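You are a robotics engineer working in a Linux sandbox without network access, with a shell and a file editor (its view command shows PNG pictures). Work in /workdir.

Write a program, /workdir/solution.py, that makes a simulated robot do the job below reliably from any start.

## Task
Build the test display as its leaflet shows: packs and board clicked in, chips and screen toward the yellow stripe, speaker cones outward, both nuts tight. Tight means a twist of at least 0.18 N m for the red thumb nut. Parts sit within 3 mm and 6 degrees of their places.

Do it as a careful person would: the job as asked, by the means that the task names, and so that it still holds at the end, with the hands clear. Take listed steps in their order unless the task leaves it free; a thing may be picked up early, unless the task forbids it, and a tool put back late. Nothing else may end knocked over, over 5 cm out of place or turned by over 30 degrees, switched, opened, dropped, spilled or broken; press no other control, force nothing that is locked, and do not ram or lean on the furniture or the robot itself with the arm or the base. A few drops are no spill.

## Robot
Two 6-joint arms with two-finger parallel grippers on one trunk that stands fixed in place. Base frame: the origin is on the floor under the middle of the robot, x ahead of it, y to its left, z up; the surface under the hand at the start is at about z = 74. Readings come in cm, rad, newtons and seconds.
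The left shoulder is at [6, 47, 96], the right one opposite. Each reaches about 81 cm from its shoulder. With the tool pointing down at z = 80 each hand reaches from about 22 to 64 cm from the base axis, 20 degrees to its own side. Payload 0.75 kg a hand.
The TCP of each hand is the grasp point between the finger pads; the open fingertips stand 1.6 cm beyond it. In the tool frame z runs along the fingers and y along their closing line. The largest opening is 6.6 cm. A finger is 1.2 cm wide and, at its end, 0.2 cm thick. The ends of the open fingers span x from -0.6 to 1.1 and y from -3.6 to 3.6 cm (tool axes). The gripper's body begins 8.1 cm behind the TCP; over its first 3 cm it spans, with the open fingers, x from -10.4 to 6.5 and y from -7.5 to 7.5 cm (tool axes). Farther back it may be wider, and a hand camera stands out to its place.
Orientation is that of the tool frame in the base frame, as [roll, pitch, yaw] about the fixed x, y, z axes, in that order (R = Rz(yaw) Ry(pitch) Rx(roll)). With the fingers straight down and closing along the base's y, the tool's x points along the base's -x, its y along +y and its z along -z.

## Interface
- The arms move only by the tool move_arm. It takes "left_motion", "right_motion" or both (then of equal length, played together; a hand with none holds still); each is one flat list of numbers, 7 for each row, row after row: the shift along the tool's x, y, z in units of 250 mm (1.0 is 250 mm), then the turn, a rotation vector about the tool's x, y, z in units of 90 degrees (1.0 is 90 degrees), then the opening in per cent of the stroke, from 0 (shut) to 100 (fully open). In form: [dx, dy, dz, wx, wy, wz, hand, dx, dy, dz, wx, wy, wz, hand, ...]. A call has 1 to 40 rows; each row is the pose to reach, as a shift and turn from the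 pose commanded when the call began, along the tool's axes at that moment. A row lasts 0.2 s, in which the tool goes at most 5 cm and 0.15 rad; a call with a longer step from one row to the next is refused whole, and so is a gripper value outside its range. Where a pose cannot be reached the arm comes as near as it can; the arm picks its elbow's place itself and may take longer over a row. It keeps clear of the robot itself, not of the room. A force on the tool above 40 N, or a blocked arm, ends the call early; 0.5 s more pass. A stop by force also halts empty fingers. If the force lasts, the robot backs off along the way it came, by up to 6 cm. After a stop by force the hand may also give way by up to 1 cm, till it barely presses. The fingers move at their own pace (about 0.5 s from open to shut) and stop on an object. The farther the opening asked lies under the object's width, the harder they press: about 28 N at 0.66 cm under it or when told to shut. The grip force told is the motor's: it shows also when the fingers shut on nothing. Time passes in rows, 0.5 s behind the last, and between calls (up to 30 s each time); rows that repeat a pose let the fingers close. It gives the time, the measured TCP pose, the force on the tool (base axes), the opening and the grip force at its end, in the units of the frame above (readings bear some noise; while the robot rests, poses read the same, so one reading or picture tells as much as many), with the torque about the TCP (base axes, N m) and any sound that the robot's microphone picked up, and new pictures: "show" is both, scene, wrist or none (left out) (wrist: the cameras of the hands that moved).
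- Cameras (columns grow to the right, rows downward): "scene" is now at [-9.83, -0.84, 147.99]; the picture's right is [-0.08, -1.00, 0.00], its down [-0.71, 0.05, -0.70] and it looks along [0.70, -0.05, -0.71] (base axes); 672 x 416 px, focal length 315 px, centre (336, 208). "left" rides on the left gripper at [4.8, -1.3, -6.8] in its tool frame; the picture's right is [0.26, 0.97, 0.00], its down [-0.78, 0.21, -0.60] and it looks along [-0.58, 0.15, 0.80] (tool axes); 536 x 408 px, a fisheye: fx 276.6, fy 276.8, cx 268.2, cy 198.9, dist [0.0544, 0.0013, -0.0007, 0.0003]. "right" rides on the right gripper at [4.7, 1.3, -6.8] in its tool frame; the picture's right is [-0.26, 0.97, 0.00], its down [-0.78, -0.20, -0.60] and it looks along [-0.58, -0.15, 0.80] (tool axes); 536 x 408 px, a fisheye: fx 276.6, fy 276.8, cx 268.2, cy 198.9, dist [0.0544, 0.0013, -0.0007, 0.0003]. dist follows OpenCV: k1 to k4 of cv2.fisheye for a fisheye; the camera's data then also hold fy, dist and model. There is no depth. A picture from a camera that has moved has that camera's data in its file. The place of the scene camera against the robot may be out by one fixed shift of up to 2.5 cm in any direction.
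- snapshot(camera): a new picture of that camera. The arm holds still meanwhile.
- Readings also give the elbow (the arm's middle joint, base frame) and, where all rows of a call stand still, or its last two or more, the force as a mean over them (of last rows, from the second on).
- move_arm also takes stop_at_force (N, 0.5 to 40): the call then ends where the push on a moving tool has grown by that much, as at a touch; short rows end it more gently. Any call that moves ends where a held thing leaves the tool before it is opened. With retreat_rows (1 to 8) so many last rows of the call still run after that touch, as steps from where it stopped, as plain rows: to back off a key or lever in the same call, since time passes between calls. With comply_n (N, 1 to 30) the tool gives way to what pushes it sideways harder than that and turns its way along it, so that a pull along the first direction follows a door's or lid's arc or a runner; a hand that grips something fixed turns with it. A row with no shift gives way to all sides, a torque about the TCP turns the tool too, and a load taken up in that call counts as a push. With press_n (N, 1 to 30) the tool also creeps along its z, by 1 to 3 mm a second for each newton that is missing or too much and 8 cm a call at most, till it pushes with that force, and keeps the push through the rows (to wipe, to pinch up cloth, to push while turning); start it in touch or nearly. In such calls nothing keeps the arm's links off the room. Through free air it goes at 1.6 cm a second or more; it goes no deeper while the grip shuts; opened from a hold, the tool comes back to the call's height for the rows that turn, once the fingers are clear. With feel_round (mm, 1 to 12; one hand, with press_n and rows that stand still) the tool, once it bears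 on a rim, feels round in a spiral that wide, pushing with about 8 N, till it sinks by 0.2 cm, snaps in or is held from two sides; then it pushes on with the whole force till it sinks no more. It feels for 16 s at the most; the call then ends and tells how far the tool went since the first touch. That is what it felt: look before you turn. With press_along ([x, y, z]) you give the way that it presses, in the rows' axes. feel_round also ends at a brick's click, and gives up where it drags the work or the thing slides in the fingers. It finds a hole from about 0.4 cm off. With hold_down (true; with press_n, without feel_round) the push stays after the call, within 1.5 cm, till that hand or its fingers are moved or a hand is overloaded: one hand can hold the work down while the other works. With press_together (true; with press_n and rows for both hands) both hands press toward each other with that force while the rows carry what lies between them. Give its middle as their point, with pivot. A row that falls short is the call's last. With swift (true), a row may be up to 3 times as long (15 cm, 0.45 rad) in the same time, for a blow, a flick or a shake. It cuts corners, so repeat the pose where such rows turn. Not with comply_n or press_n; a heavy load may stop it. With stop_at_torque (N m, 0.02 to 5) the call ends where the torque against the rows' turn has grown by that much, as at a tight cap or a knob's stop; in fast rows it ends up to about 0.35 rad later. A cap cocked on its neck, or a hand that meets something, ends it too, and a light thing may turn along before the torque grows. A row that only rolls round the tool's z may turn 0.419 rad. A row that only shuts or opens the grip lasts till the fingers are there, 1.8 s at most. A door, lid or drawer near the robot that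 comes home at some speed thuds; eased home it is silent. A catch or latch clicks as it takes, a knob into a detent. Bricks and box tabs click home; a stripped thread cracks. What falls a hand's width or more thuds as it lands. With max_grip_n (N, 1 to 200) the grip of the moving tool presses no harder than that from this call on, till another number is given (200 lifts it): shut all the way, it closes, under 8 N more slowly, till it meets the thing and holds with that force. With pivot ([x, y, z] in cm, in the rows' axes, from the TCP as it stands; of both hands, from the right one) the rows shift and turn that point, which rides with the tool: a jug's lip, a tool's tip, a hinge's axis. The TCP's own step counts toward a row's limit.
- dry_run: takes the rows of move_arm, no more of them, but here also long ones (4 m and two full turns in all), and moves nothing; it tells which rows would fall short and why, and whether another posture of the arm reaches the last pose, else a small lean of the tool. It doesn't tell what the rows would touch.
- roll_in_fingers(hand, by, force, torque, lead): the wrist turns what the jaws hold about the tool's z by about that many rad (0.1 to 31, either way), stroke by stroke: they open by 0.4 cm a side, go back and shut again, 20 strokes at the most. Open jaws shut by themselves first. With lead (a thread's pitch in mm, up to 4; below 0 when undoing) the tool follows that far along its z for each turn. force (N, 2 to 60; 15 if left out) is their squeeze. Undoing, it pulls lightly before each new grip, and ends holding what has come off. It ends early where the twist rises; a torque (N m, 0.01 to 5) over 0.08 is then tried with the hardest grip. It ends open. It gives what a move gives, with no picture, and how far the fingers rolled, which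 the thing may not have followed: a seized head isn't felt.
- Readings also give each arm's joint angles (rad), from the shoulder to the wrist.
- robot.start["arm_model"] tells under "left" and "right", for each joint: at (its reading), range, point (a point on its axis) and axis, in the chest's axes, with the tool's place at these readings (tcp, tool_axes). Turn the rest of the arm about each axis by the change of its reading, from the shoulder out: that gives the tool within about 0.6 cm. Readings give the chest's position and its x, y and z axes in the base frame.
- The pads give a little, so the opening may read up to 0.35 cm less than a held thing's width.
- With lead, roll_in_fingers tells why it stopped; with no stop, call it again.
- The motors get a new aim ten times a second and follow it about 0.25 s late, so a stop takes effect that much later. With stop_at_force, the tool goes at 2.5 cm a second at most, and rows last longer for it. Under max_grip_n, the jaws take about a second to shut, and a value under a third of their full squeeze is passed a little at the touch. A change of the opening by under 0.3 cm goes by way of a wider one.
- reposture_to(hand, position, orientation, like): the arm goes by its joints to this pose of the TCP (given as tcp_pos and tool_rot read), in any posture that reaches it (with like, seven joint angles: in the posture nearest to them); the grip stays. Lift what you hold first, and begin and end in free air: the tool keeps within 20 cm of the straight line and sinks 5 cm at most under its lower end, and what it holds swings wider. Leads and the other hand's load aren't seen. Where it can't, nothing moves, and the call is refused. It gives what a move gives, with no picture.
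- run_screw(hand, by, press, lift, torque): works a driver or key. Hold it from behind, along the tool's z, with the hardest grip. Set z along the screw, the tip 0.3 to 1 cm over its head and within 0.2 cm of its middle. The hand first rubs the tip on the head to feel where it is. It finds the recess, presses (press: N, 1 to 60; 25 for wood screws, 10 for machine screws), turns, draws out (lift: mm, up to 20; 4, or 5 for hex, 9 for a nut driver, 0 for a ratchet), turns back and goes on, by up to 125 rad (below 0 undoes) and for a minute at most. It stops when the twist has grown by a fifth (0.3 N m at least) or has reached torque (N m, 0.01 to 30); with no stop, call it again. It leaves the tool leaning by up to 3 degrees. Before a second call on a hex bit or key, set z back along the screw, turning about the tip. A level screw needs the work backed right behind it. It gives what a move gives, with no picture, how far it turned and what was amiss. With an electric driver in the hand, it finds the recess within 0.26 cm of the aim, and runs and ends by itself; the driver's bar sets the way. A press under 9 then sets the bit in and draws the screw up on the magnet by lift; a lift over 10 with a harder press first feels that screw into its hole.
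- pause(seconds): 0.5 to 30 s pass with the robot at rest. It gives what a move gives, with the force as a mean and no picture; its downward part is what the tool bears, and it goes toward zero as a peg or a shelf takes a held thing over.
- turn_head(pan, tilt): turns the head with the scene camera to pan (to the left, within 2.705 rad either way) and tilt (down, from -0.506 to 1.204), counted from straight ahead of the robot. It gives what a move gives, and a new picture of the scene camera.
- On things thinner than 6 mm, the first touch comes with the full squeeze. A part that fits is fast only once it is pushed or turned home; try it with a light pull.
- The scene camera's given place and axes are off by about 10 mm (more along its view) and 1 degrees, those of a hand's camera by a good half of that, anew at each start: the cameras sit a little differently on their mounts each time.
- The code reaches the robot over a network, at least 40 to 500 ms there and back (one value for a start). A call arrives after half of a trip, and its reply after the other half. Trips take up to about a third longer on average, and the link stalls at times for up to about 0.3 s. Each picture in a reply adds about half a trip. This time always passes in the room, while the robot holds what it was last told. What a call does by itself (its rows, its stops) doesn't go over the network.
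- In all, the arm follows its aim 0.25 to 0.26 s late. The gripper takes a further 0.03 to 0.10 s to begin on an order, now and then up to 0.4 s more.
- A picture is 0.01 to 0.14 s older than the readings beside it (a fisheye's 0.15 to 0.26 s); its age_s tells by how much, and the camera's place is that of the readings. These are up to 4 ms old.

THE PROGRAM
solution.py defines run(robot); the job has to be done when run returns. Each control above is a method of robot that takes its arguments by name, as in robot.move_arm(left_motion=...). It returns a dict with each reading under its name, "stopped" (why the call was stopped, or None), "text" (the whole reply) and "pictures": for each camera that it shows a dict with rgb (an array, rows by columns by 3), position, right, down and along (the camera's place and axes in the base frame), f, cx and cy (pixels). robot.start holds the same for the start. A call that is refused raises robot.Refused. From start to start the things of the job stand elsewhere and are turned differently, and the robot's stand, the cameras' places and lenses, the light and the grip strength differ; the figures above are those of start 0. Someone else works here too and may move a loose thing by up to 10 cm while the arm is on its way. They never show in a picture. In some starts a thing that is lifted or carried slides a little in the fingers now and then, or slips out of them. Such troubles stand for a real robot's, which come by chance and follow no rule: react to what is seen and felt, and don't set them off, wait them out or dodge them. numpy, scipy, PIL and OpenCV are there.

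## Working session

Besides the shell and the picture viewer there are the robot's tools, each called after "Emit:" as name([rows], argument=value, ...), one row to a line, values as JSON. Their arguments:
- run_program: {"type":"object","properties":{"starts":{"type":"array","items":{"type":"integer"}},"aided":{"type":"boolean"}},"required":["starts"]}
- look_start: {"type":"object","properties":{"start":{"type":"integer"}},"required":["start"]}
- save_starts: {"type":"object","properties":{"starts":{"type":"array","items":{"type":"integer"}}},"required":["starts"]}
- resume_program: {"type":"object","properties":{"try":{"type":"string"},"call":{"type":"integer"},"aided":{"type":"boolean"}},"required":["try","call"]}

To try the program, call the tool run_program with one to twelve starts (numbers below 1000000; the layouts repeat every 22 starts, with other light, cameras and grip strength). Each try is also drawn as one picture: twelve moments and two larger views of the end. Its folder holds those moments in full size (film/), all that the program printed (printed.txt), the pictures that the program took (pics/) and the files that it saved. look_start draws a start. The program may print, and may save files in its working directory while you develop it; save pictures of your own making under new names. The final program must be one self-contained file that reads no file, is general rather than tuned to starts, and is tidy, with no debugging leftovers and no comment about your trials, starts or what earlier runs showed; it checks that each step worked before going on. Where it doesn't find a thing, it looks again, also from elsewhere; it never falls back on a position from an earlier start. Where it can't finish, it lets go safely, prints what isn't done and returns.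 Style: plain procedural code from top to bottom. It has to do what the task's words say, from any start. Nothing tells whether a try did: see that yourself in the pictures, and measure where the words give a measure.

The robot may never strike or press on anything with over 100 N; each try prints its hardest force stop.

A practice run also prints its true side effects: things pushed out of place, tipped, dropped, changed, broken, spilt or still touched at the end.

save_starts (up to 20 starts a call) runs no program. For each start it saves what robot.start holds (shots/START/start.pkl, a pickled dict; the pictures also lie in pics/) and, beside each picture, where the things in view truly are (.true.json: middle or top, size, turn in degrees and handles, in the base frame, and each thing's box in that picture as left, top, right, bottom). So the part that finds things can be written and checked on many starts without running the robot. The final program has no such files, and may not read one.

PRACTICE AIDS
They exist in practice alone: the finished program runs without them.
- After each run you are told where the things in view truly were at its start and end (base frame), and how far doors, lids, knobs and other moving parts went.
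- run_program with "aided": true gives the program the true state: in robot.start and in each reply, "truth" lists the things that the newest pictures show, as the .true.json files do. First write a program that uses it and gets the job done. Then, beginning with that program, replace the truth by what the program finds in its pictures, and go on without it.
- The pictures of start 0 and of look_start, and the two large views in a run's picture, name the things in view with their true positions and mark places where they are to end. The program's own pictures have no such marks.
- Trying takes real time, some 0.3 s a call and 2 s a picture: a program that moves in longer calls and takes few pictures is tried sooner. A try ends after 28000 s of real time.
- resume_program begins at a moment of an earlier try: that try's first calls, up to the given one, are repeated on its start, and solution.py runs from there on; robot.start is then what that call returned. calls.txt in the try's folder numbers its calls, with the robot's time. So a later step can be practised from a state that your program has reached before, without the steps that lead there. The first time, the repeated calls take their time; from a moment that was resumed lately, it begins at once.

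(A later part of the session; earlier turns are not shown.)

```bash
cd /workdir && cat src/a_geom.py src/b_solid.py
```

```text
"""Builds the test display: packs, board, posts, speaker plates, back wall, screen, lid, nuts."""
import itertools
from types import SimpleNamespace as Record

import cv2
import numpy as np
from scipy.spatial import ConvexHull
from scipy.spatial.transform import Rotation

# ----------------------------------------------------------------------------------------------
# Poses: 4 x 4 matrices, lengths in cm, angles in rad
# ----------------------------------------------------------------------------------------------
DEG = np.pi / 180
EX, EY, EZ = np.eye(3)


def rot(vector):
    return cv2.Rodrigues(np.asarray(vector, float).reshape(3))[0]


def rotvec(R):
    return Rotation.from_matrix(R[:3, :3]).as_rotvec()


def pose(p=(0, 0, 0), R=None):
    T = np.eye(4)
    T[:3, 3] = p
    if R is not None:
        T[:3, :3] = R
    return T


def shift(x=0.0, y=0.0, z=0.0):
    return pose((x, y, z))


def turn(axis, angle):
    return pose(R=rot(np.asarray(axis, float) * angle))


def inv(T):
    return pose(-T[:3, :3].T @ T[:3, 3], T[:3, :3].T)


def apply(T, points):
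    return np.asarray(points, float) @ T[:3, :3].T + T[:3, 3]


def nudge(T, step):
    """T shifted by step[:3] and turned by step[3:] about its own origin, both in the outer axes."""
    return pose(T[:3, 3] + step[:3], rot(step[3:]) @ T[:3, :3])


def gap(A, B):
    """The step that nudges A to B."""
    return np.r_[B[:3, 3] - A[:3, 3], rotvec(B[:3, :3] @ A[:3, :3].T)]


def blend(A, B, share):
    return nudge(A, gap(A, B) * share)


def norm(v):
    return float(np.linalg.norm(v))


def unit(v):
    v = np.asarray(v, float)
    return v / np.maximum(np.linalg.norm(v, axis=-1, keepdims=True), 1e-12)


def wrap(angle, period=2 * np.pi):
    return (angle + period / 2) % period - period / 2


def heading(T):
    """The turn of a pose about the vertical, read from its y axis."""
    return float(np.arctan2(-T[0, 1], T[1, 1]))


def lean(T):
    return float(np.arccos(np.clip(T[2, 2], -1, 1)))


# ----------------------------------------------------------------------------------------------
# Arm kinematics. Joints: waist, shoulder, elbow, forearm roll, wrist pitch, wrist roll
# ----------------------------------------------------------------------------------------------
HANDS = ("left", "right")
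SIDE = {"left": -1.0, "right": 1.0}
SHOULDER = {"left": np.array([6.01, 47.0, 96.01]), "right": np.array([6.01, -47.0, 96.01])}
UPPER_ARM, FOREARM, HAND_LENGTH, ELBOW_BEND = 30.58, 30.0, 19.97, 0.196
JOINT_LOW = np.array([-3.05, -1.81, 0.035, -3.05, -1.83, -3.05])
JOINT_HIGH = np.array([3.05, 1.22, 3.10, 3.05, 2.19, 3.05])
DOWN = np.diag([-1.0, 1.0, -1.0])


def forward(hand, q):
    """The tool's pose at joint angles q, and each joint's point and axis."""
    s = SIDE[hand]
    R0 = rot(EZ * s * q[0])
    elbow = SHOULDER[hand] + R0 @ rot(EY * (q[1] + ELBOW_BEND)) @ EZ * UPPER_ARM
    R2 = R0 @ rot(EY * (q[1] + q[2]))
    wrist = elbow + R2[:, 2] * FOREARM
    R3 = R2 @ rot(EZ * s * q[3])
    R = R3 @ rot(EY * q[4]) @ rot(EZ * s * q[5])
    points = np.array([SHOULDER[hand], SHOULDER[hand], elbow, wrist, wrist, wrist])
    axes = np.array([s * EZ, R0[:, 1], R0[:, 1], s * R2[:, 2], R3[:, 1], s * R[:, 2]])
    return pose(wrist + R[:, 2] * HAND_LENGTH, R), points, axes


def jacobian(hand, q):
    T, points, axes = forward(hand, q)
    return np.vstack([np.cross(axes, T[:3, 3] - points).T, axes.T])


def stretch(hand, T):
    """The distance from the shoulder to the wrist."""
    return norm(T[:3, 3] - T[:3, 2] * HAND_LENGTH - SHOULDER[hand])


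def inverse(hand, T):
    """Joint angles for a tool pose, elbow up; out of reach the arm is given stretched."""
    s = SIDE[hand]
    w = T[:3, 3] - T[:3, 2] * HAND_LENGTH - SHOULDER[hand]
    azimuth, d = np.arctan2(w[1], w[0]), norm(w)
    bend = np.arccos(np.clip((d * d - UPPER_ARM ** 2 - FOREARM ** 2) / (2 * UPPER_ARM * FOREARM), -1, 1))
    upper = np.arctan2(np.hypot(w[0], w[1]), w[2]) - np.arctan2(FOREARM * np.sin(bend),
                                                                UPPER_ARM + FOREARM * np.cos(bend))
    M = (rot(EZ * azimuth) @ rot(EY * (upper + bend))).T @ T[:3, :3]
    return np.array([s * azimuth, upper - ELBOW_BEND, bend + ELBOW_BEND, s * np.arctan2(M[1, 2], M[0, 2]),
                     np.arccos(np.clip(M[2, 2], -1, 1)), s * np.arctan2(M[2, 1], -M[2, 0])])


def read_pose(reply, hand):
    return pose(reply[hand + "_tcp_pos"], Rotation.from_euler("xyz", reply[hand + "_tool_rot"]).as_matrix())


# ----------------------------------------------------------------------------------------------
# Shapes made of convex solids
# ----------------------------------------------------------------------------------------------
def solid(points, colour, edged=True):
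    """The convex hull of the points, with its faces and edges."""
    points = np.asarray(points, float)
    hull = ConvexHull(points)
    planes, face = np.unique(np.round(hull.equations, 5) + 0.0, axis=0, return_inverse=True)
    face, edges = face.ravel(), []
    for i, corners in enumerate(hull.simplices):
        for k, j in enumerate(hull.neighbors[i]):
            if edged and j > i and face[i] != face[j]:
                a, b = np.delete(corners, k)
                edges.append(np.r_[points[a], points[b], planes[face[i], :3], planes[face[j], :3]])
    return Record(points=points, planes=planes, edges=np.array(edges).reshape(-1, 12), colour=np.array(colour, float))


def box(xs, ys, zs, colour, edged=True):
    return solid(list(itertools.product(xs, ys, zs)), colour, edged)


def both(half, middle=0.0):
    return middle - half, middle + half


def disc(x, y, rings, colour, sides=12, edged=True):
    """A body of revolution about a vertical axis, from (radius, height) pairs."""
    turns = np.arange(sides) * 2 * np.pi / sides
    return solid([(x + r * np.cos(a), y + r * np.sin(a), z) for r, z in rings for a in turns], colour, edged)


def face_disc(y, z, radius, xs, colour, sides=24):
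    turns = np.arange(sides) * 2 * np.pi / sides
    return solid([(x, y + radius * np.cos(a), z + radius * np.sin(a)) for x in xs for a in turns], colour)


def frame(xs, ys, inner_xs, inner_ys, zs, colour):
    return [box((xs[0], inner_xs[0]), ys, zs, colour), box((inner_xs[1], xs[1]), ys, zs, colour),
            box(inner_xs, (ys[0], inner_ys[0]), zs, colour), box(inner_xs, (inner_ys[1], ys[1]), zs, colour)]


def pocketed(xs, ys, zs, pockets, colour):
    """A plate with rectangular pockets (xs, ys) right through it, cut into strips."""
    cuts, solids = sorted({*ys, *(y for _, pys in pockets for y in pys)}), []
    for y0, y1 in zip(cuts, cuts[1:]):
        inside = sorted(pxs for pxs, pys in pockets if pys[0] <= y0 and y1 <= pys[1])
        stops = [xs[0], *(x for pxs in inside for x in pxs), xs[1]]
        solids += [box(stops[i:i + 2], (y0, y1), zs, colour) for i in range(0, len(stops), 2)]
    return solids


def shape(solids):
    points = np.vstack([s.points for s in solids])
    low, high = points.min(0), points.max(0)
    return Record(solids=solids, low=low, high=high, middle=(low + high) / 2, radius=norm(high - low) / 2,
                  edges=np.vstack([s.edges for s in solids]))


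def thing(name, form, T):
    return Record(name=name, shape=form, T=T)


def cast(origin, rays, things):
    """What the rays meet first: distance, index of the thing, colour and normal of the face."""
    nearness, owner = np.zeros(len(rays)), np.full(len(rays), -1)
    colour, normal = np.zeros((len(rays), 3)), np.zeros((len(rays), 3))
    for index, item in enumerate(things):
        R, form = item.T[:3, :3], item.shape
        eye, local = (origin - item.T[:3, 3]) @ R, rays @ R
        local[np.abs(local) < 1e-9] = 1e-9
        low, high = (form.low - 1e-3 - eye) / local, (form.high + 1e-3 - eye) / local
        far = np.maximum(low, high).min(1)
        chosen = np.flatnonzero((np.minimum(low, high).max(1) < far) & (far > 0))
        if not len(chosen):
            continue
        local = local[chosen].T
        for s in form.solids:
            height = s.planes[:, :3] @ eye + s.planes[:, 3]
            front = height > 0
            if not front.any():
                continue
            closeness = (s.planes[:, :3] / -np.where(np.abs(height) < 1e-9, -1e-9, height)[:, None]) @ local
            entry = closeness[front].min(0)
            hit = np.flatnonzero(entry > np.maximum(closeness[~front].max(0, initial=0), nearness[chosen]))
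            if len(hit):
                at = chosen[hit]
                nearness[at], owner[at], colour[at] = entry[hit], index, s.colour
                normal[at] = s.planes[front, :3][closeness[front][:, hit].argmin(0)] @ R.T
    return 1 / np.maximum(nearness, 1e-4), owner, colour, normal
```

```bash
cd /workdir && cat src/d_vision.py src/e_calib.py
```

```text
# ----------------------------------------------------------------------------------------------
# Pictures, and fitting the shapes' edges to them
# ----------------------------------------------------------------------------------------------
OPPONENT = np.float32([[0.5, 1.0, 0.5], [0.9, -1.0, 0.5], [0.2, 0.0, -1.0]])  # brightness, red, yellow
OPPONENT[:, 1:] *= 1.5
WHITENESS = 1.6


def make_view(picture):
    T = pose(picture["position"], np.column_stack([picture["right"], picture["down"], picture["along"]]))
    U, _, V = np.linalg.svd(T[:3, :3])
    T[:3, :3] = U @ V
    rgb = np.asarray(picture["rgb"], np.float32)
    return Record(T=T, rgb=rgb, light=cv2.GaussianBlur((rgb / 255) ** 2.2, (0, 0), 0.6), slopes={},
                  focal=np.array([picture["f"], picture.get("fy", picture["f"])]),
                  centre=np.array([picture["cx"], picture["cy"]]) - 0.5, dist=picture.get("dist"))


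def bend(view, angle):
    a2, k = angle * angle, view.dist
    return angle * (1 + a2 * (k[0] + a2 * (k[1] + a2 * (k[2] + a2 * k[3]))))


def project(view, points):
    local = (np.asarray(points, float) - view.T[:3, 3]) @ view.T[:3, :3]
    if view.dist is None:
        return local[..., :2] / np.maximum(local[..., 2:], 1e-3) * view.focal + view.centre
    r = np.maximum(np.linalg.norm(local[..., :2], axis=-1, keepdims=True), 1e-9)
    return local[..., :2] / r * bend(view, np.minimum(np.arctan2(r, local[..., 2:]), 1.7)) * view.focal + view.centre


def rays_of(view, pixels):
    xy = (np.asarray(pixels, float) - view.centre) / view.focal
    r = np.maximum(np.linalg.norm(xy, axis=-1, keepdims=True), 1e-9)
    angle = np.arctan(r) if view.dist is None else r
    if view.dist is not None:
        for _ in range(6):
            angle = angle * r / bend(view, angle)
    return np.concatenate([xy / r * np.sin(angle), np.cos(angle)], -1) @ view.T[:3, :3].T


def on_level(view, pixels, z):
    rays = rays_of(view, pixels)
    return view.T[:3, 3] + rays * (z - view.T[2, 3]) / np.minimum(rays[..., 2:], -1e-3)


def in_picture(view, pixels, margin=4):
    height, width = view.rgb.shape[:2]
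    inside = (pixels.min(-1) > margin) & (pixels[..., 0] < width - margin) & (pixels[..., 1] < height - margin)
    return inside & (np.linalg.norm(pixels - view.centre, axis=-1) < (1e4 if view.dist is None else 315))


def pixel_values(image, pixels):
    flat = pixels.reshape(-1, 2).astype(np.float32)
    flat = np.vstack([flat, np.zeros((-len(flat) % 512, 2), np.float32)]).reshape(-1, 512, 2)
    values = cv2.remap(image, flat, None, cv2.INTER_LINEAR, borderMode=cv2.BORDER_REPLICATE)
    return values.reshape(flat.shape[0] * 512, -1)[:pixels.size // 2].reshape(*pixels.shape[:-1], -1)


def pixel_shifts(view, points):
    """How each point's pixel moves as the point moves: N x 2 x 3."""
    here = project(view, points)
    return here, np.stack([(project(view, points + e * 1e-3) - here) * 1e3 for e in np.eye(3)], -1)


def lit(colour, normal):
    return colour * (0.66 + 0.34 * np.maximum(normal[:, 2:], 0) + 0.12 * np.minimum(normal[:, 2:], 0))


def edge_marks(view, wanted, others, spacing=4.0):
    """Points on the visible edges of the wanted things, with the step in colour expected across each."""
    eye, parts = view.T[:3, 3], []
    for index, item in enumerate(wanted):
        edges = item.shape.edges
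        sight = apply(inv(item.T), eye) - edges[:, :3]
        first, second = (sight * edges[:, 6:9]).sum(1) > 0, (sight * edges[:, 9:]).sum(1) > 0
        edges = edges[(first != second) | (first & ((edges[:, 6:9] * edges[:, 9:]).sum(1) < 0.8))]
        ends = project(view, apply(item.T, edges[:, :6].reshape(-1, 2, 3)))
        length = np.minimum(np.linalg.norm(ends[:, 1] - ends[:, 0], axis=1), 600) / spacing
        count = np.floor(length + (np.arange(len(edges)) * 0.618) % 1).astype(int)
        which = np.repeat(np.arange(len(edges)), count)
        share = (np.arange(len(which)) - np.repeat(np.cumsum(count) - count, count) + 0.5) / count[which]
        along = edges[which, 3:6] - edges[which, :3]
        local = edges[which, :3] + along * share[:, None]
        parts.append((np.full(len(which), index), local, apply(item.T, local), unit(along) @ item.T[:3, :3].T))
    owner, local, points, along = (np.concatenate(p) for p in zip(*parts))
    pixels, shifts = pixel_shifts(view, points)
    keep = in_picture(view, pixels)
    owner, local, points, along, pixels, shifts = (a[keep] for a in (owner, local, points, along, pixels, shifts))
    across = unit(np.einsum("nij,nj->ni", shifts, along))[:, ::-1] * [1, -1]
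    sides = np.array([-0.5, 0.5, -1.8, 1.8])[:, None, None]
    distance, hit, colour, normal = cast(eye, rays_of(view, pixels + sides * across).reshape(-1, 3), wanted + others)
    shade = (lit(colour, normal) @ OPPONENT).reshape(4, -1, 3)
    level = shade[..., 0].mean(0) / WHITENESS + 30
    distance, hit, normal = distance.reshape(4, -1), hit.reshape(4, -1), normal.reshape(4, -1, 3)
    behind = distance - np.linalg.norm(points - eye, axis=1)
    seen = ((hit[:2] == owner) & (np.abs(behind[:2]) < 0.3)).any(0) & (behind[:2].min(0) > -0.4)
    seen &= ~((hit[2:] != owner) & (behind[2:] < -0.6)).any(0)
    step = (shade[1] + shade[3] - shade[0] - shade[2]) / 2 / level[:, None]
    size = np.linalg.norm(step, axis=1)
    crease = ((normal[0] * normal[1]).sum(1) < 0.8) | (np.abs(behind[0] - behind[1]) > 1.0)
    sure = (np.linalg.norm(shade[1] - shade[0], axis=1) > 0.2 * level) & (size > 0.2)
    keep = seen & (sure | crease)
    weight = np.where(sure, np.clip(size * 1.6, 0.5, 1.0), 0.35)
    return Record(owner=owner[keep], local=local[keep], across=across[keep], step=unit(step[keep]), sure=sure[keep],
                  weight=weight[keep])


def strength(slope, step, sure):
    """How well a slope in colour (last axis) tells of the expected edge, from 0 to 1."""
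    size = np.sqrt((slope * slope).sum(-1)) + 1e-6
    agreed = np.maximum((slope * step).sum(-1), 0)
    value = np.where(sure, agreed * agreed / size, size)
    return value, value * value / (value * value + 0.05 ** 2)


def slope_image(view, blur):
    if blur not in view.slopes:
        image = cv2.GaussianBlur(view.rgb @ OPPONENT, (0, 0), blur)
        level = (image[..., :1] / WHITENESS + 25) / (blur / 1.3)
        view.slopes[blur] = np.concatenate([np.gradient(image, axis=1) / level, np.gradient(image, axis=0) / level],
                                           2).reshape(-1, 6)
    return view.slopes[blur]


def freedom(slide, twist, axes=None):
    """How far a pose may be off: one column for each way, shifts in cm and turns in degrees about the axes."""
    axes = np.eye(3) if axes is None else axes[:3, :3]
    columns = np.kron(np.eye(2), axes) * np.r_[np.broadcast_to(slide, 3), np.broadcast_to(twist, 3) * DEG]
    return columns[:, np.abs(columns).sum(0) > 0]


def loose(things, ways, pivot=None, share=None):
    """Things that may be off together, turning about the pivot; None among them stands for the camera."""
    if pivot is None:
        pivot = apply(things[0].T, things[0].shape.middle)
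    return Record(things=things, ways=ways, pivot=np.array(pivot, float))


def displace(view, wanted, starts, groups, values):
    """Sets the camera and the things to their start poses, moved by each group's values."""
    for item, T in starts:
        item.T = T
    for group, part in zip(groups, np.split(values, np.cumsum([g.ways.shape[1] for g in groups])[:-1])):
        step = group.ways @ part
        move = pose(group.pivot + step[:3], rot(step[3:])) @ pose(-group.pivot)
        for item in group.things:
            item.T = move @ item.T


def mark_motion(view, wanted, marks, groups):
    """The marks' pixels, and how they move with the groups' values."""
    frames = np.array([item.T for item in wanted])[marks.owner]
    points = np.einsum("nij,nj->ni", frames[:, :3, :3], marks.local) + frames[:, :3, 3]
    pixels, shifts = pixel_shifts(view, points)
    columns = []
    for group in groups:
        moved = np.array([any(item is t for t in group.things) for item in wanted], float)[marks.owner]
        moved -= any(t is view for t in group.things)
        full = np.concatenate([shifts, np.cross((points - group.pivot)[:, None], shifts)], 2)
        columns.append(full @ group.ways * moved[:, None, None])
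    return pixels, np.concatenate(columns, 2)


def hunt(view, pixels, motion, marks, count):
    """Searches the likely values for the few that lay the marks on edges."""
    pick = np.unique(np.linspace(0, len(pixels) - 1, 260).astype(int))
    pixels, motion, weight = pixels[pick], motion[pick], marks.weight[pick] / marks.weight[pick].sum()
    across, step, sure = marks.across[pick].astype(np.float32), marks.step[pick].astype(np.float32), marks.sure[pick]
    rows = np.einsum("ni,nik->nk", across, motion)
    power, ways = np.linalg.eigh(rows.T @ (rows * weight[:, None]))
    power = np.sqrt(np.maximum(power, 1e-9))
    height, width = view.rgb.shape[:2]
    dice = np.random.default_rng(0)

    def rate(values, blur):
        spots = np.rint(pixels + (values @ motion.reshape(-1, len(power)).T).reshape(len(values), -1, 2)).astype(int)
        slopes = slope_image(view, blur)[np.clip(spots[..., 1], 0, height - 1) * width + np.clip(spots[..., 0], 0, width - 1)]
        slope = slopes[..., :3] * across[:, :1] + slopes[..., 3:] * across[:, 1:]
        return strength(slope * 0.6, step, sure)[1] @ weight - 0.006 * (values * values).sum(1)

    tries = int(np.clip(np.prod(np.maximum(power / 1.2, 1)) * 3, 100, 2500))
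    values = np.vstack([np.zeros(len(power)), (dice.normal(size=(tries, len(power))) * 1.2 * (power > 1.2)) @ ways.T])
    for blur, keep, reach in ((3.0, 6 * count, 3.0), (3.0, 4 * count, 2.0), (2.0, 3 * count, 1.5), (2.0, count, 0.0)):
        order = np.argsort(-np.concatenate([rate(v, blur) for v in np.array_split(values, len(values) // 300 + 1)]))
        places, best = values[order] @ ways * power, []
        free = np.ones(len(order), bool)
        while len(best) < keep and free.any():
            best.append(np.argmax(free))
            free &= np.linalg.norm(places - places[best[-1]], axis=1) > 3.0
        values = values[order[best]]
        if reach:
            jitter = dice.normal(size=(20, len(values), len(power))) * np.minimum(0.6 * reach / power, 0.5) @ ways.T
            values = np.vstack([values, (values + jitter).reshape(-1, len(power))])
    return values


def snap(view, pixels, motion, marks, values, reaches):
    """Moves the values till the marks lie on the nearest fitting edges; also gives each mark's quality."""
    offsets = np.arange(-7, 7.1, 0.5)
    along = marks.across[:, ::-1] * [1, -1]
    line = pixels[:, None] + offsets[:, None] * marks.across[:, None]
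    light = sum(pixel_values(view.light, line + k * along[:, None]) for k in (-1.2, 0, 1.2)) / 3
    profile = 255 * light ** 0.4545 @ OPPONENT
    slope = profile[:, 2:] - profile[:, :-2]
    level = (profile[:, 2:, 0] + profile[:, :-2, 0]) / 2 / WHITENESS + 25
    value, _ = strength(255 * (light[:, 2:] - light[:, :-2]) @ OPPONENT, marks.step[:, None], marks.sure[:, None])
    _, score = strength(slope / level[..., None], marks.step[:, None], marks.sure[:, None])
    before, here, after = value[:, :-2], value[:, 1:-1], value[:, 2:]
    score = score[:, 1:-1] * ((here >= before) & (here > after))
    spots = offsets[2:-2] + 0.25 * np.clip((after - before) / np.maximum(2 * here - before - after, 1e-6), -1, 1)
    rows, change = np.einsum("ni,nik->nk", marks.across, motion), np.zeros(len(values))
    for reach in reaches:
        pull = score * np.exp(-0.5 * ((spots - (rows @ change)[:, None]) / reach) ** 2)
        best = pull.argmax(1)[:, None]
        weight = np.take_along_axis(pull, best, 1)[:, 0] * marks.weight / max(reach, 1.0) ** 2
        information = rows.T @ (rows * weight[:, None]) + np.eye(len(values))
        change = np.linalg.solve(information, rows.T @ (weight * np.take_along_axis(spots, best, 1)[:, 0]) - values)
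    quality = (score * np.exp(-0.5 * (spots - (rows @ change)[:, None]) ** 2)).max(1)
    return values + change, quality, information, np.take_along_axis(spots, best, 1)[:, 0] - rows @ change


def fit(view, wanted, others, groups, search=4):
    """Moves the loose groups so that the wanted things' edges lie on the picture's."""
    movers = {id(t): t for g in groups for t in g.things}.values()
    starts = [(t, t.T) for t in movers]
    values = np.zeros(sum(g.ways.shape[1] for g in groups))
    result = Record(score=0.0, count=0, scores=np.zeros(len(wanted)), counts=np.zeros(len(wanted)), values=values,
                    spread=np.eye(len(values)))
    marks = edge_marks(view, wanted, others)
    if len(marks.owner) < 8:
        return result
    if search:
        rated = []
        for values in hunt(view, *mark_motion(view, wanted, marks, groups), marks, search):
            for reaches in ((3, 3, 2, 2), (2, 1.5, 1, 1)):
                displace(view, wanted, starts, groups, values)
                values, quality, _, _ = snap(view, *mark_motion(view, wanted, marks, groups), marks, values, reaches)
            rated.append((np.average(quality, weights=marks.weight) - 0.004 * values @ values, values))
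        values = max(rated, key=lambda r: r[0])[1]
    for reaches in ((2.5, 2, 1.5, 1), (1.2, 1, 0.8, 0.8)):
        displace(view, wanted, starts, groups, values)
        if search or reaches[0] < 2:
            marks = edge_marks(view, wanted, others, 3.0)
        if len(marks.owner) < 8:
            return result
        values, quality, information, misses = snap(view, *mark_motion(view, wanted, marks, groups), marks, values, reaches)
    displace(view, wanted, starts, groups, values)
    counts = np.bincount(marks.owner, marks.weight, len(wanted))
    return Record(score=float(np.average(quality, weights=marks.weight)), count=counts.sum(), counts=counts,
                  scores=np.bincount(marks.owner, quality * marks.weight, len(wanted)) / np.maximum(counts, 1e-6),
                  values=values, spread=np.linalg.inv(information), marks=marks, quality=quality, misses=misses)


# ----------------------------------------------------------------------------------------------
# Calibration. Each arm has 15 unknowns, learnt from its pictures of the base and of its own
# fingers: six joint offsets, a shift of the shoulder, and the shift and turn of the camera's mount
# ----------------------------------------------------------------------------------------------
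DOUBT = np.r_[np.array([2.0, 0.8, 0.8, 2.0, 2.0, 2.2]) * DEG, 1.5, 1.5, 0.5, [0.45] * 3, [0.45 * DEG] * 3]
VIEW_NOISE = np.r_[[0.06] * 3, [0.15 * DEG] * 3]


def make_arm(hand, reply):
    T = read_pose(reply, hand)
    return Record(name=hand, errors=np.zeros(15), doubt=np.diag(DOUBT ** 2), command=T, q=inverse(hand, T),
                  mount=inv(T) @ make_view(reply["pictures"][hand]).T, width=reply[hand + "_gripper_width"],
                  opening=100.0, held=None, grip=None)


def tool_at(arm, q, errors=None):
    errors = arm.errors if errors is None else errors
    return pose(errors[6:9]) @ forward(arm.name, q + errors[:6])[0]


def tool_of(arm):
    return tool_at(arm, arm.q)


def joints_for(arm, T):
    return inverse(arm.name, pose(-arm.errors[6:9]) @ T) - arm.errors[:6]


def mount_of(arm, errors=None):
    return nudge(arm.mount, (arm.errors if errors is None else errors)[9:])


def learn(arm, response, ways, result):
    """Kalman update from a fit whose first values moved the camera by ways."""
    count = ways.shape[1]
    gain = arm.doubt @ response.T @ np.linalg.pinv(ways).T
    arm.errors = arm.errors + gain @ result.values[:count]
    arm.doubt = arm.doubt - gain @ (np.eye(count) - result.spread[:count, :count]) @ gain.T


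def camera_doubt(arm):
    """How the camera's pose answers to the unknowns, and the ways in which it may be off."""
    def camera(errors):
        return tool_at(arm, arm.q, errors) @ mount_of(arm, errors)

    here = camera(arm.errors)
    response = np.array([gap(here, camera(arm.errors + e * 1e-4)) * 1e4 for e in np.eye(15)]).T
    return response, np.linalg.cholesky(response @ arm.doubt @ response.T + np.diag(VIEW_NOISE ** 2))
```

```bash
cd /workdir/dev && for f in lib.py pm.py ba.py rec.py data.py t7.py t6.py; do echo "#### $f"; cat $f; done
```

```text
#### lib.py
import sys,glob,pickle,time,os
os.environ.setdefault('OPENBLAS_NUM_THREADS','1')
import numpy as np
np.set_printoptions(precision=2,suppress=True,linewidth=200)
_src=''.join(open(f).read() for f in sorted(glob.glob('/workdir/src/[a-z]_*.py')))
open('/tmp/_all.py','w').write(_src)
exec(compile(_src,'/tmp/_all.py','exec'))
def overlay(view,wanted,others,scale=2,crop=None,gamma=.75,res=None,flip=True,spacing=3.):
    im=(255*(view.rgb/255)**gamma).astype(np.uint8)[...,::-1]
    im=cv2.resize(im,None,fx=scale,fy=scale,interpolation=cv2.INTER_CUBIC)
    m=res.marks if res is not None and hasattr(res,'marks') else edge_marks(view,wanted,others,spacing)
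    if len(m.owner):
        F=np.array([i.T for i in wanted])[m.owner]; P=np.einsum('nij,nj->ni',F[:,:3,:3],m.local)+F[:,:3,3]
        px=(project(view,P)+.5)*scale-.5
        for i,p in enumerate(px):
            c=(0,255,0) if res is None or not hasattr(res,'quality') or res.quality[i]>.4 else (255,0,255)
            cv2.circle(im,tuple(int(x) for x in np.rint(p*16)),int(16*.4*min(scale,2.5)) ,c,-1,cv2.LINE_AA,4)
    if crop is not None:
        c,(w,h)=crop; c=(project(view,np.array(c))*scale)
        im=cv2.getRectSubPix(im,(w,h),(float(round(c[0])),float(round(c[1]))))
    return cv2.rotate(im,cv2.ROTATE_180) if flip and view.dist is not None else im
def tile(ims,cols,out='/workdir/v/m.png',labels=None):
    h=max(i.shape[0] for i in ims); w=max(i.shape[1] for i in ims)
    ims=[cv2.copyMakeBorder(i,0,h-i.shape[0],0,w-i.shape[1],0) for i in ims]
    if labels:
        for im,l in zip(ims,labels):
            cv2.putText(im,str(l),(4,14),0,.45,(0,0,0),3); cv2.putText(im,str(l),(4,14),0,.45,(0,255,255),1)
    while len(ims)%cols: ims.append(ims[0]*0)
    cv2.imwrite(out,np.vstack([np.hstack(ims[i:i+cols]) for i in range(0,len(ims),cols)]))
def rectify(view,T,us,vs,res=40):
    # plane x,y of T
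    U,V=np.meshgrid(np.arange(us[0],us[1],1/res),np.arange(vs[0],vs[1],1/res))
    P=apply(T,np.stack([U,V,0*U],-1))
    return cv2.remap(view.rgb,project(view,P).astype(np.float32),None,cv2.INTER_CUBIC)
#### pm.py
# parametric models for measuring
from lib import *
GREY,DARK,BLACK,WHITE,YELLOW,GOLD,STEEL=(172,172,178),(70,70,72),(22,22,24),(225,222,205),(225,190,50),(230,190,110),(150,150,150)
BLUE,RED,TEAL,GREEN,ALU,CREAM,TABLE=(40,90,200),(205,45,40),(30,140,145),(40,95,45),(190,190,188),(225,218,198),(150,185,215)
BP=dict(h=1.7,dep=.5,rx=3.,ry=6.8,pw=1.03,sx=1.1,sy=2.6,sw=1.03,sl=1.93,bx=-1.4,bw=.4,bl=3.32,bh=.68,biw=.12,bil=3.,stx0=-4.75,stx1=-4.15,stl=5.42,rr=.24,top=11.6,tip=.3,tr=.12,cw=.3,cl=.25,cp=1.,ch=.05,ox=4.9,oy=8.7)
def base_shape(p):
    p=Record(**p); f=p.h-p.dep
    pockets=[(both(p.pw,a*p.rx),both(p.pw,b*p.ry)) for a in(-1,1) for b in(-1,1)]+[(both(p.sw,p.sx),both(p.sl,b*p.sy)) for b in(-1,1)]
    S=[box(both(5),both(8.8),(0,f),DARK)]+pocketed(both(p.ox),both(p.oy),(f,p.h-.004),pockets,DARK)+pocketed(both(p.ox),both(p.oy),(p.h-.004,p.h),pockets,GREY)
    S+=frame(both(p.bw,p.bx),both(p.bl),both(p.biw,p.bx),both(p.bil),(p.h,p.h+p.bh),WHITE)
    S+=[box(both(p.biw,p.bx),both(p.bil),(p.h,p.h+p.bh-.05),DARK)]
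    S+=[box((p.stx0,p.stx1),both(p.stl),(p.h,p.h+.01),YELLOW)]
    S+=[box(both(p.cw,p.sx),both(p.cl,b*p.sy+k*p.cp),(f,f+p.ch),GOLD) for b in(-1,1) for k in(-1,0,1)]
    S+=[disc(a*p.rx,b*p.ry,[(p.rr,f),(p.rr,p.top-p.tip),(p.tr,p.top)],STEEL) for a in(-1,1) for b in(-1,1)]
    return shape(S)
table=thing('table',shape([box((0,90),(-90,90),(70,74),TABLE,False)]),np.eye(4))
def fingers(T,w):
    S=[solid([(x,s*(w/2+y),z) for x,y,z in [(-.6,0,1.6),(.6,0,1.6),(-.6,.2,1.6),(.6,.2,1.6),(-2,0,-6),(2,0,-6),(-2,3.5,-6),(2,3.5,-6)]],BLACK) for s in(-1,1)]
    return thing('fingers',shape(S),T)
#### ba.py
from pm import *
def pts(form): return np.vstack([s.points for s in form.solids])
def bundle(builder,P,names,obs,iters=3,prior=.15,verbose=True,bias=True):
    """obs: list of fn(form)->(view,wanted,others,groups,indices of wanted having the form)"""
    P=dict(P); B0=dict(P)
    for it in range(iters):
        form=builder(P); X=pts(form)
        dX=np.stack([(pts(builder({**P,n:P[n]+1e-3}))-X)*1e3 for n in names],-1)
        E=form.edges; 
        off=np.cumsum([0]+[len(s.points) for s in form.solids]); ia=[];ib=[]
        for s,o in zip(form.solids,off):
            if len(s.edges):
                ia+=list(o+np.linalg.norm(s.edges[:,None,:3]-s.points,axis=2).argmin(1)); ib+=list(o+np.linalg.norm(s.edges[:,None,3:6]-s.points,axis=2).argmin(1))
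        ia=np.array(ia);ib=np.array(ib); K=len(names)+1
        H=np.eye(K)/prior**2; g=np.r_[[(B0[n]-P[n])/prior**2 for n in names],0]; sc=[];rms=[]
        for ob in obs:
            v,wanted,others,groups=ob(form)
            res=fit(v,wanted,others,groups,search=0)
            if res.score<.3: continue
            m=res.marks; px,mot=mark_motion(v,wanted,m,groups); A=np.einsum('ni,nik->nk',m.across,mot)
            Bm=np.zeros((len(px),K))
                if w.shape is not form: continue
                sel=np.flatnonzero(m.owner==k); loc=m.local[sel]
                d=E[:,3:6]-E[:,:3]; t=np.clip(((loc[:,None]-E[:,:3])*d).sum(2)/(d*d).sum(1),0,1)
                e=np.linalg.norm(loc[:,None]-E[:,:3]-t[...,None]*d,axis=2).argmin(1); t=t[np.arange(len(e)),e]
                dl=dX[ia[e]]*(1-t)[:,None,None]+dX[ib[e]]*t[:,None,None]
                _,sh=pixel_shifts(v,apply(w.T,loc))
                Bm[sel,:-1]=np.einsum('ni,nij,jk,nkp->np',m.across[sel],sh,w.T[:3,:3],dl)
            if bias: Bm[:,-1]=-m.step[:,0]*m.sure
            w=m.weight*np.exp(-.5*(res.misses/(1.5 if it<iters-1 else 1.))**2)*(res.quality>.02)
            Haa=A.T@(A*w[:,None])+np.eye(A.shape[1]); Hab=A.T@(Bm*w[:,None]); S=np.linalg.solve(Haa,Hab)
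            H+=Bm.T@(Bm*w[:,None])-Hab.T@S; g+=Bm.T@(w*res.misses)-S.T@(A.T@(w*res.misses))
            sc.append(res.score); rms.append(np.sqrt(np.average(res.misses**2,weights=w)))
        x=np.linalg.solve(H,g); sd=np.sqrt(np.diag(np.linalg.inv(H)))
        for n,d in zip(names,x): P[n]+=d
        if verbose and it==iters-1 or verbose>1: print('n',len(sc),'score %.3f rms %.2f bias %.2f'%(np.mean(sc),np.mean(rms),x[-1]),' '.join('%s=%.3f(%d)'%(n,P[n],s*1000) for n,s in zip(names,sd)))
    return P
#### rec.py
import pickle,time,sys,numpy as np
sys.path.insert(0,'/workdir/src')
from a_geom import *
class Rec:
    def __init__(s,robot):
        s.r=robot; s.log=[('start',{},robot.start,None)]; s.last=robot.start
        s.cmd={h:read_pose(robot.start,h) for h in HANDS}; s.op={h:100 for h in HANDS}
    def call(s,name,tag=None,**kw):
        r=getattr(s.r,name)(**kw); s.log.append((name,kw,r,dict(tag=tag,cmd={h:T.copy() for h,T in s.cmd.items()})))
        if 'clock' in r and 'left_tcp_pos' in r: s.last=r
        return r
    def go(s,h,T,op=None,show=None,hold=2,step=3,tag=None,**kw):
        if op is not None: s.op[h]=op
        D=inv(s.cmd[h])@T; d=D[:3,3]; w=rotvec(D)
        n=int(max(1,np.ceil(norm(d)/step),np.ceil(norm(w)/.13)))
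        rows=[]
        for i in range(1,n+1): rows+=list(d*i/n/25)+list(w*i/n/(np.pi/2))+[s.op[h]]
        rows+=rows[-7:]*hold
        kw[h+'_motion']=[float(x) for x in rows]
        kw['show']=show or 'none'
        s.cmd[h]=T.copy()
        return s.call('move_arm',tag=tag,**kw)
    def save(s): pickle.dump(s.log,open('log.pkl','wb'))
def tool(p,yaw=0,tilt=0,roll=0):
    return pose(p,rot(EZ*yaw*DEG)@rot(EY*-tilt*DEG)@rot(EX*roll*DEG)@DOWN)
#### data.py
from ba import *
NAMES={'screen panel':'screen','back wall':'wall','display lid':'lid','slotted post':'post','speaker plate':'speaker','driver board':'board','battery pack':'pack','red thumb nut':'nut','display base':'base','post board':'tray','panel rack':'rack','lid rest':'rest'}
def truth_things(tr):
    out=[]
    for x in tr:
        if x['name'] in NAMES:
            n=NAMES[x['name']]; c=x['centre']
            out.append((n,pose([c[0],c[1],c[2]-x['size'][2]/2 if n not in('tray','rack','base','rest') else 74],rot(EZ*(x['yaw']+90)*DEG)),x['tilt']))
    return out
if __name__=='__main__':
    B=base_shape(BP); D={}
    for run in ['005_start1','005_start2','005_start11','006_start3','006_start12','006_start14','006_start17','006_start18']:
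        L=pickle.load(open(f'/workdir/runs/{run}/log.pkl','rb')); TT=truth_things(L[0][2]['truth'])
        for n,kw,r,m in L[1:]:
            for t in truth_things(r.get('truth',[])):
                if t[0] in('tray','rack','rest') and not any(u[0]==t[0] for u in TT): TT.append(t)
        base=thing('base',B,[T for n,T,_ in TT if n=='base'][0]); views=[]; arms={}
        for h in HANDS:
            arm=arms[h]=make_arm(h,L[0][2]); pics=[(i,r,m['tag']) for i,(n,kw,r,m) in enumerate(L) if m and h in r.get('pictures',{})]; sc=[]
            for i,r,tag in sorted(pics,key=lambda p:p[2]!='base'):
                if tag in('open','gripper'): continue
                arm.q=inverse(h,read_pose(r,h)); v=make_view(r['pictures'][h]); v.T=tool_of(arm)@mount_of(arm); f=fingers(tool_of(arm),6.6)
                H,W=camera_doubt(arm); T0=v.T
                res=fit(v,[base],[f,table],[loose([v,f],W,v.T[:3,3])],search=6)
                if res.score>.55 and res.count>150: learn(arm,H,W,res); sc.append('%s%.1f'%('' if tag=='base' else '*',norm(gap(T0,v.T)[:3])*10))
            print(run,h,' '.join(sc))
            for i,r,tag in pics:
                arm.q=inverse(h,read_pose(r,h)); p=r['pictures'][h]
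                views.append(dict(i=i,h=h,tag=tag,pic=p,T=tool_of(arm)@mount_of(arm),tool=tool_of(arm),w=r[h+'_gripper_width'],q=arm.q,other=inverse('right',read_pose(r,'right'))))
        pickle.dump((TT,views,{h:vars(a) for h,a in arms.items()}),open(f'/workdir/dev/cal_{run}.pkl','wb'))
def load(run):
    TT,views,arms=pickle.load(open(f'/workdir/dev/cal_{run}.pkl','rb')); return TT,views,{h:Record(**a) for h,a in arms.items()}
def getview(d):
    v=make_view(d['pic']); v.T=d['T'].copy(); return v
RUNS=['005_start1','005_start2','005_start11','006_start3','006_start12','006_start14','006_start17','006_start18']
#### t7.py
from data import *
FRONT=lambda x: pose([x,0,0],np.array([[0,0,1],[-1,0,0],[0,-1,0.]]))
BACK=lambda x: pose([x,0,0],np.array([[0,0,-1],[1,0,0],[0,-1,0.]]))
def grid(im,us,vs,res):
    im=(255*(im.clip(0,255)/255)**.8).astype(np.uint8)[...,::-1].copy()
    for u in range(int(np.ceil(us[0])),int(us[1])+1): x=int((u-us[0])*res); cv2.line(im,(x,0),(x,8 if u else 16),(0,0,255),1)
    for u in range(int(np.ceil(vs[0])),int(vs[1])+1): x=int((u-vs[0])*res); cv2.line(im,(0,x),(8 if u else 16,x),(0,0,255),1)
    return im
def faces(name,P,us,vs,res=40,cosmin=.35,dmax=26,n=1):
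    c=[]
    for run in RUNS:
        TT,views,arms=load(run)
        for nm,T,tilt in TT:
            if nm!=name or tilt>3: continue
            F=T@P; mid=apply(F,[np.mean(us),np.mean(vs),0])
            for d in views:
                e=d['T'][:3,3]-mid; co=-unit(e)@F[:3,2]
                if co<cosmin or norm(e)>dmax or d['w']<6: continue
                v=Record(T=d['T'],dist=d['pic']['dist'],focal=np.array([276.6,276.8]),centre=np.array([267.7,198.4]))
                C=apply(F,[[u,w,0] for u in us+(np.mean(us),) for w in vs+(np.mean(vs),)])
                px=project(v,C)
                if px.min()<0 or px[:,0].max()>536 or px[:,1].max()>408: continue
                occ=(cast(v.T[:3,3],unit(C-v.T[:3,3]),[fingers(d['tool'],6.6)])[1]>=0).mean()
                c.append((co/norm(e)*(1-occ)**3,d,F))
    c.sort(key=lambda x:-x[0])
    return [grid(rectify(getview(d),F,us,vs,res),us,vs,res) for _,d,F in c[:n]]
TOP=lambda z: pose([0,0,z],np.array([[0,-1,0],[-1,0,0],[0,0,-1.]]))
if __name__=='__main__':
  r1=faces('screen',FRONT(-.25),(-7,7),(-8.5,.5))+faces('screen',BACK(.25),(-7,7),(-8.5,.5))+faces('wall',FRONT(-.25),(-7,7),(-8.5,.5))+faces('speaker',FRONT(-.6),(-3,3),(-8.5,.5))
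  r2=faces('board',FRONT(-.0),(-5,5),(-8.5,.5))+faces('board',BACK(.2),(-5,5),(-8.5,.5))+faces('speaker',BACK(0),(-3,3),(-8.5,.5))+faces('pack',FRONT(-1),(-2.5,2.5),(-8.5,.5))+faces('lid',TOP(.4),(-8.5,8.5),(-4.5,4.5))
  r3=faces('post',TOP(8.5),(-1.5,1.5),(-1.5,1.5),120,.8,n=3)+faces('nut',TOP(1.5),(-1.5,1.5),(-1.5,1.5),120,.8)+faces('lid',FRONT(-.5),(-5,5),(-4,2),60,.3)[:1]
  rows=[np.hstack([i[:360] for i in r]) for r in(r1,r2,r3)]; tile(rows,1)
#### t6.py
from ba import *
FP=dict(x0=-.6,x1=.6,t=.1,xa=-1.6,xb=1.8,ta=1.8,tb=1.8,xao=-1.6,xbo=1.8,y=0.)
def fpts(p): 
    p=Record(**p); return np.array([(p.x0,p.y,1.6),(p.x1,p.y,1.6),(p.x0,p.t,1.6),(p.x1,p.t,1.6),(p.xa,p.y,-4),(p.xb,p.y,-4),(p.xa,p.tb,-4),(p.xb,p.tb,-4)])
def fshape(p,w,zcut=-2.):
    X=fpts(p); k=(1.6-zcut)/5.6; X[4:]=X[:4]+(X[4:]-X[:4])*k
    out=[]
    for s in(-1,1):
        so=solid((X+[0,w/2,0])*[1,s,1],BLACK); e=so.edges; so.edges=e[(np.maximum(e[:,2],e[:,5])>0)]; out.append(so)
    return shape(out)
room=thing('room',shape([box((-50,50),(-50,50),(30,31),(170,170,170),False),box((-31,-30),(-50,50),(-50,50),(170,170,170),False)]),np.eye(4))
G={}
for run in ['005_start1','005_start2','005_start11','006_start3','006_start12','006_start14','006_start17','006_start18']:
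    L=pickle.load(open(f'/workdir/runs/{run}/log.pkl','rb'))
    for h in HANDS:
        it=[r for n,kw,r,m in L if m and m['tag']=='open' and h in r['pictures']]+[r for n,kw,r,m in L if m and m['tag']=='base' and h in r['pictures']][:2]
        G[run,h]=[(make_view(r['pictures'][h]),r[h+'_gripper_width']) for r in it]
        C=np.mean([inv(read_pose(r,h))@make_view(r['pictures'][h]).T for r in it],0)
        for v,w in G[run,h]: v.C=C; 
    del L
for h in HANDS: 
    C=np.mean([g[0][0].C for k,g in G.items() if k[1]==h],0); print(h,np.round(C[:3,3],3),np.round(rotvec(C),4))
print([w for v,w in G['005_start1','left']])
M={}
for k,g in G.items():
    v,w=g[-1]; v.T=v.C.copy(); f=thing('f',fshape(FP,w),np.eye(4))
    res=fit(v,[f],[room],[loose([v],freedom(.4,.6),v.T[:3,3])],search=6); M[k]=v.T
names=['t','xa','xb','y','tb']; P=dict(FP)
for it in range(int(sys.argv[1])):
    K=len(names); H=np.eye(K)/.5**2; gg=np.zeros(K); sc=[]; loc={}
    for k,g in G.items():
        As=[];Bs=[];rs=[];ws=[]
        for v,w in g:
            v.T=M[k]; f=thing('f',fshape(P,w),np.eye(4)); gr=[loose([v],freedom(.3,.5),v.T[:3,3])]
            m=edge_marks(v,[f],[room],3.); keep=m.sure
            if len(keep)<5: print('none',k,w); continue
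            px,mot=mark_motion(v,[f],m,gr); val,q,_,miss=snap(v,px,mot,m,np.zeros(6),(4,3,2,2) if it<4 else (1.5,1))
            A=np.einsum('ni,nik->nk',m.across,mot); r=miss+A@val
            X=pts(f.shape); E=f.shape.edges; ia=np.linalg.norm(E[:,None,:3]-X,axis=2).argmin(1); ib=np.linalg.norm(E[:,None,3:6]-X,axis=2).argmin(1)
            dX=np.stack([(pts(fshape({**P,n:P[n]+1e-3},w))-X)*1e3 for n in names],-1)
            d=E[:,3:6]-E[:,:3]; t=np.clip(((m.local[:,None]-E[:,:3])*d).sum(2)/(d*d).sum(1),0,1)
            e=np.linalg.norm(m.local[:,None]-E[:,:3]-t[...,None]*d,axis=2).argmin(1); t=t[np.arange(len(e)),e]
            B=np.einsum('ni,nij,njp->np',m.across,pixel_shifts(v,m.local)[1],dX[ia[e]]*(1-t)[:,None,None]+dX[ib[e]]*t[:,None,None])
            As.append(A);Bs.append(B);rs.append(r);ws.append(keep*np.exp(-.5*(miss/(4 if it<4 else 1.5))**2)); sc.append(q[keep].mean())
        A,B,r,w=map(np.concatenate,(As,Bs,rs,ws)); pr=gap(M[k],g[0][0].C)/np.r_[[.3]*3,[.5*DEG]*3]
        Haa=A.T@(A*w[:,None])+np.eye(6)*20; Hab=A.T@(B*w[:,None]); ga=A.T@(w*r)+pr*20; S=np.linalg.solve(Haa,Hab)
        H+=B.T@(B*w[:,None])-Hab.T@S; gg+=B.T@(w*r)-S.T@ga; loc[k]=(np.linalg.solve(Haa,ga),S)
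    x=np.linalg.solve(H,gg)
    for n,d in zip(names,x): P[n]+=d
    for k,(a,S) in loc.items(): M[k]=nudge(M[k],(a-S@x)*np.r_[[.3]*3,[.5*DEG]*3])
    print('%.3f'%np.mean(sc),{n:round(float(P[n]),3) for n in names})
for k in list(G)[:int(sys.argv[2])]: e=gap(G[k][0][0].C,M[k]); print(k,e[:3]*10,e[3:]/DEG)
ims=[]
for k,i in [(('005_start1','left'),0),(('005_start1','left'),3),(('005_start1','left'),5),(('006_start17','right'),2),(('006_start17','right'),0),(('006_start17','right'),1)]:
    v,w=G[k][i]; v.T=M[k]; ims.append(overlay(v,[thing('f',fshape(P,w,-4),np.eye(4))],[room],1.1,gamma=.6))
tile(ims,3)
```

```bash
cd /workdir/dev && python3 - <<'E'
s=open('data.py').read()
s=s.replace("""            for i,r,tag in pics:
                arm.q""","""            for i,r,tag in pics:
                if tag=='gripper': continue
                arm.q""")
open('data.py','w').write(s)
E
time python3 data.py && time python3 t7.py && echo ok; cat ../solution.py
```

```text
005_start1 left 4.4 2.5 1.8 1.4 0.2 0.4 0.6 0.4 0.2 0.9 0.4 0.3 0.6 0.4 0.5 0.3
005_start1 right 7.3 2.6 0.9 0.6 0.8 0.8 0.2 0.4 0.4 1.3 0.4 0.3 0.7 0.5 0.5 0.5
005_start2 left 8.5 3.6 3.2 3.0 0.2 0.3 1.0 0.8 0.4 0.6 0.3 0.1 0.9 0.6 0.6 0.7
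005_start2 right 5.5 2.2 1.0 0.3 0.5 1.4 0.6 0.8 0.7 0.8 0.2 0.3 0.6 0.3 0.4 0.3
005_start11 left 10.8 13.8 0.6 0.9 1.2 0.9 0.1 0.5 0.9 0.8 0.2 0.6 0.5 0.3 0.3 0.3
005_start11 right 3.3 1.1 2.6 1.3 0.9 1.0 0.7 1.1 1.2 0.3 0.5 0.3 0.7 0.3 0.9 0.3
006_start3 left 10.6 0.7 0.9 0.5 0.9 1.0 0.4 *0.8 *0.4 *0.7 *1.0 *0.4 *0.5 *0.7 *0.4 *0.6 *0.3 *0.9 *1.0 *0.5 *0.5
006_start3 right 5.7 13.3 1.6 0.4 1.0 0.7 0.4 *0.5 *0.4 *0.5 *0.4 *0.4 *0.2 *0.2 *0.4 *0.6 *0.2 *0.3 *0.4 *0.3 *0.4
006_start12 left 11.4 5.4 1.1 0.8 0.2 0.6 0.8 *0.6 *0.5 *1.3 *0.7 *0.3 *0.3 *0.7 *0.5 *0.9 *0.4 *0.5 *0.3 *0.5 *0.7
006_start12 right 12.3 5.9 2.4 2.5 0.4 0.5 0.7 *1.4 *0.7 *0.3 *0.9 *0.6 *0.4 *0.7 *0.8 *0.6 *0.5 *0.6 *0.6 *0.6
006_start14 left 14.2 2.1 4.0 2.7 0.5 1.0 0.5 *1.7 *0.9 *0.4 *0.6 *0.3 *0.7 *0.6 *0.5 *1.1 *0.6 *0.5 *0.6 *0.5
006_start14 right 4.2 2.4 1.6 0.4 0.4 0.6 1.0 *0.8 *0.4 *0.7 *0.4 *0.5 *0.6 *0.4 *0.3 *0.5 *0.5 *0.3 *0.5 *0.3 *0.7
006_start17 left 12.4 9.8 0.9 1.1 0.6 0.1 1.6 *0.6 *0.7 *0.4 *0.3 *0.7 *0.6 *0.5 *0.3 *0.2 *0.6 *0.6 *0.6 *0.4 *0.3
006_start17 right 7.2 0.8 1.9 2.0 1.1 0.2 0.6 *0.9 *1.2 *0.4 *1.3 *0.4 *0.5 *0.2 *0.3 *0.7 *0.4 *0.4 *0.1
006_start18 left 11.1 8.8 1.0 1.1 0.8 0.6 0.8 *1.1 *1.2 *0.2 *0.4 *0.3 *0.8 *0.4 *1.0 *0.3 *0.5 *0.3 *0.3 *0.7 *0.5 *0.1
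006_start18 right 4.3 2.0 4.1 0.7 0.2 0.4 1.2 *0.4 *0.5 *0.3 *0.4 *0.9 *0.4 *0.4 *0.1 *0.7 *0.2 *0.5 *0.6 *0.6
ok
import sys; sys.path.insert(0,'/workdir/dev')
from rec import *
def run(robot):
    R=Rec(robot); t=time.time()
    tr={}
    for x in robot.start['truth']: tr.setdefault(x['name'],[]).append(np.array(x['centre']))
    b=tr['display base'][0]; rng=np.random.default_rng(int(b[1]*10+1000+b[0]))
    park={'left':tool([28,38,105],-20),'right':tool([28,-38,105],20)}
    for h in HANDS: R.go(h,park[h])
    R.call('turn_head',pan=float(np.arctan2(b[1],b[0]+10)),tilt=0.95)
    def look(h,c,zr,tag,yaws,tilts=(-25,35)):
        for _ in range(3000):
            yaw=rng.choice(yaws)*SIDE[h]+rng.normal()*8; tilt=rng.uniform(*tilts)
            T=tool([0,0,0],yaw,tilt,rng.normal()*6)
            lk=T[:3,:3]@unit([-.42,-.1*SIDE[h],.9]); cam=T[:3,:3]@np.array([4.8,SIDE[h]*1.3,-6.8])
            z=rng.uniform(*zr)
            if lk[2]>-.55: continue
            T[:3,3]=np.array(c)-lk*(z+cam[2]-c[2])/-lk[2]-cam
            if stretch(h,T)>59.5 or np.any(inverse(h,T)>JOINT_HIGH-.1) or np.any(inverse(h,T)<JOINT_LOW+.1) or abs(inverse(h,T)[3])>1.4 or T[0,3]>57: continue
            if abs(inverse(h,T)[5]-inverse(h,R.cmd[h])[5])>2.6: continue
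            if norm(gap(R.cmd[h],T)[:3])>8 and min(T[2,3],R.cmd[h][2,3])<89: R.go(h,shift(z=4)@blend(R.cmd[h],T,.3),hold=0)
            r=R.go(h,T,show='wrist',tag=tag,hold=3)
            if norm(gap(read_pose(r,h),T)[:3])>2.5: print('short',r['text']); R.call('reposture_to',hand=h,position=list(T[:3,3]),orientation=list(Rotation.from_matrix(T[:3,:3]).as_euler('xyz')))
            return
    for h in HANDS:
        for op in (50,15,100): R.go(h,park[h],op=op,show='wrist',hold=5,tag='open')
        for y in (0,45,90,135,60,0,-40): look(h,[b[0],b[1],76],(90,96),'base',[y])
        names=['screen panel','driver board','speaker plate','back wall','display lid'] if h=='left' else ['display lid','slotted post','battery pack','red thumb nut']
        for n in names:
            cs=tr.get(n,[])
            if n=='slotted post': cs=cs[::3]
            for c in cs:
                for y in ([0,70,130] if len(cs)==1 else [0,100]): look(h,c,(86.5,89) if 'lid' not in n else (90,92),n,[y])
        R.go(h,shift(z=6)@R.cmd[h]); R.go(h,blend(R.cmd[h],park[h],.5)); R.go(h,park[h])
    # gripper seen from outside
    R.go('left',tool([30,28,104],-90,50))
    for yaw in (0,45,90,135,180):
        R.go('right',tool([36,0,100],yaw),op=50 if yaw%90 else 100,hold=4); R.call('snapshot',tag='gripper',camera='left')
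    print(time.time()-t,t)
    R.save()
real	0m26.193s
user	0m25.736s
sys	0m0.424s

real	0m1.117s
user	0m0.748s
sys	0m0.384s
```

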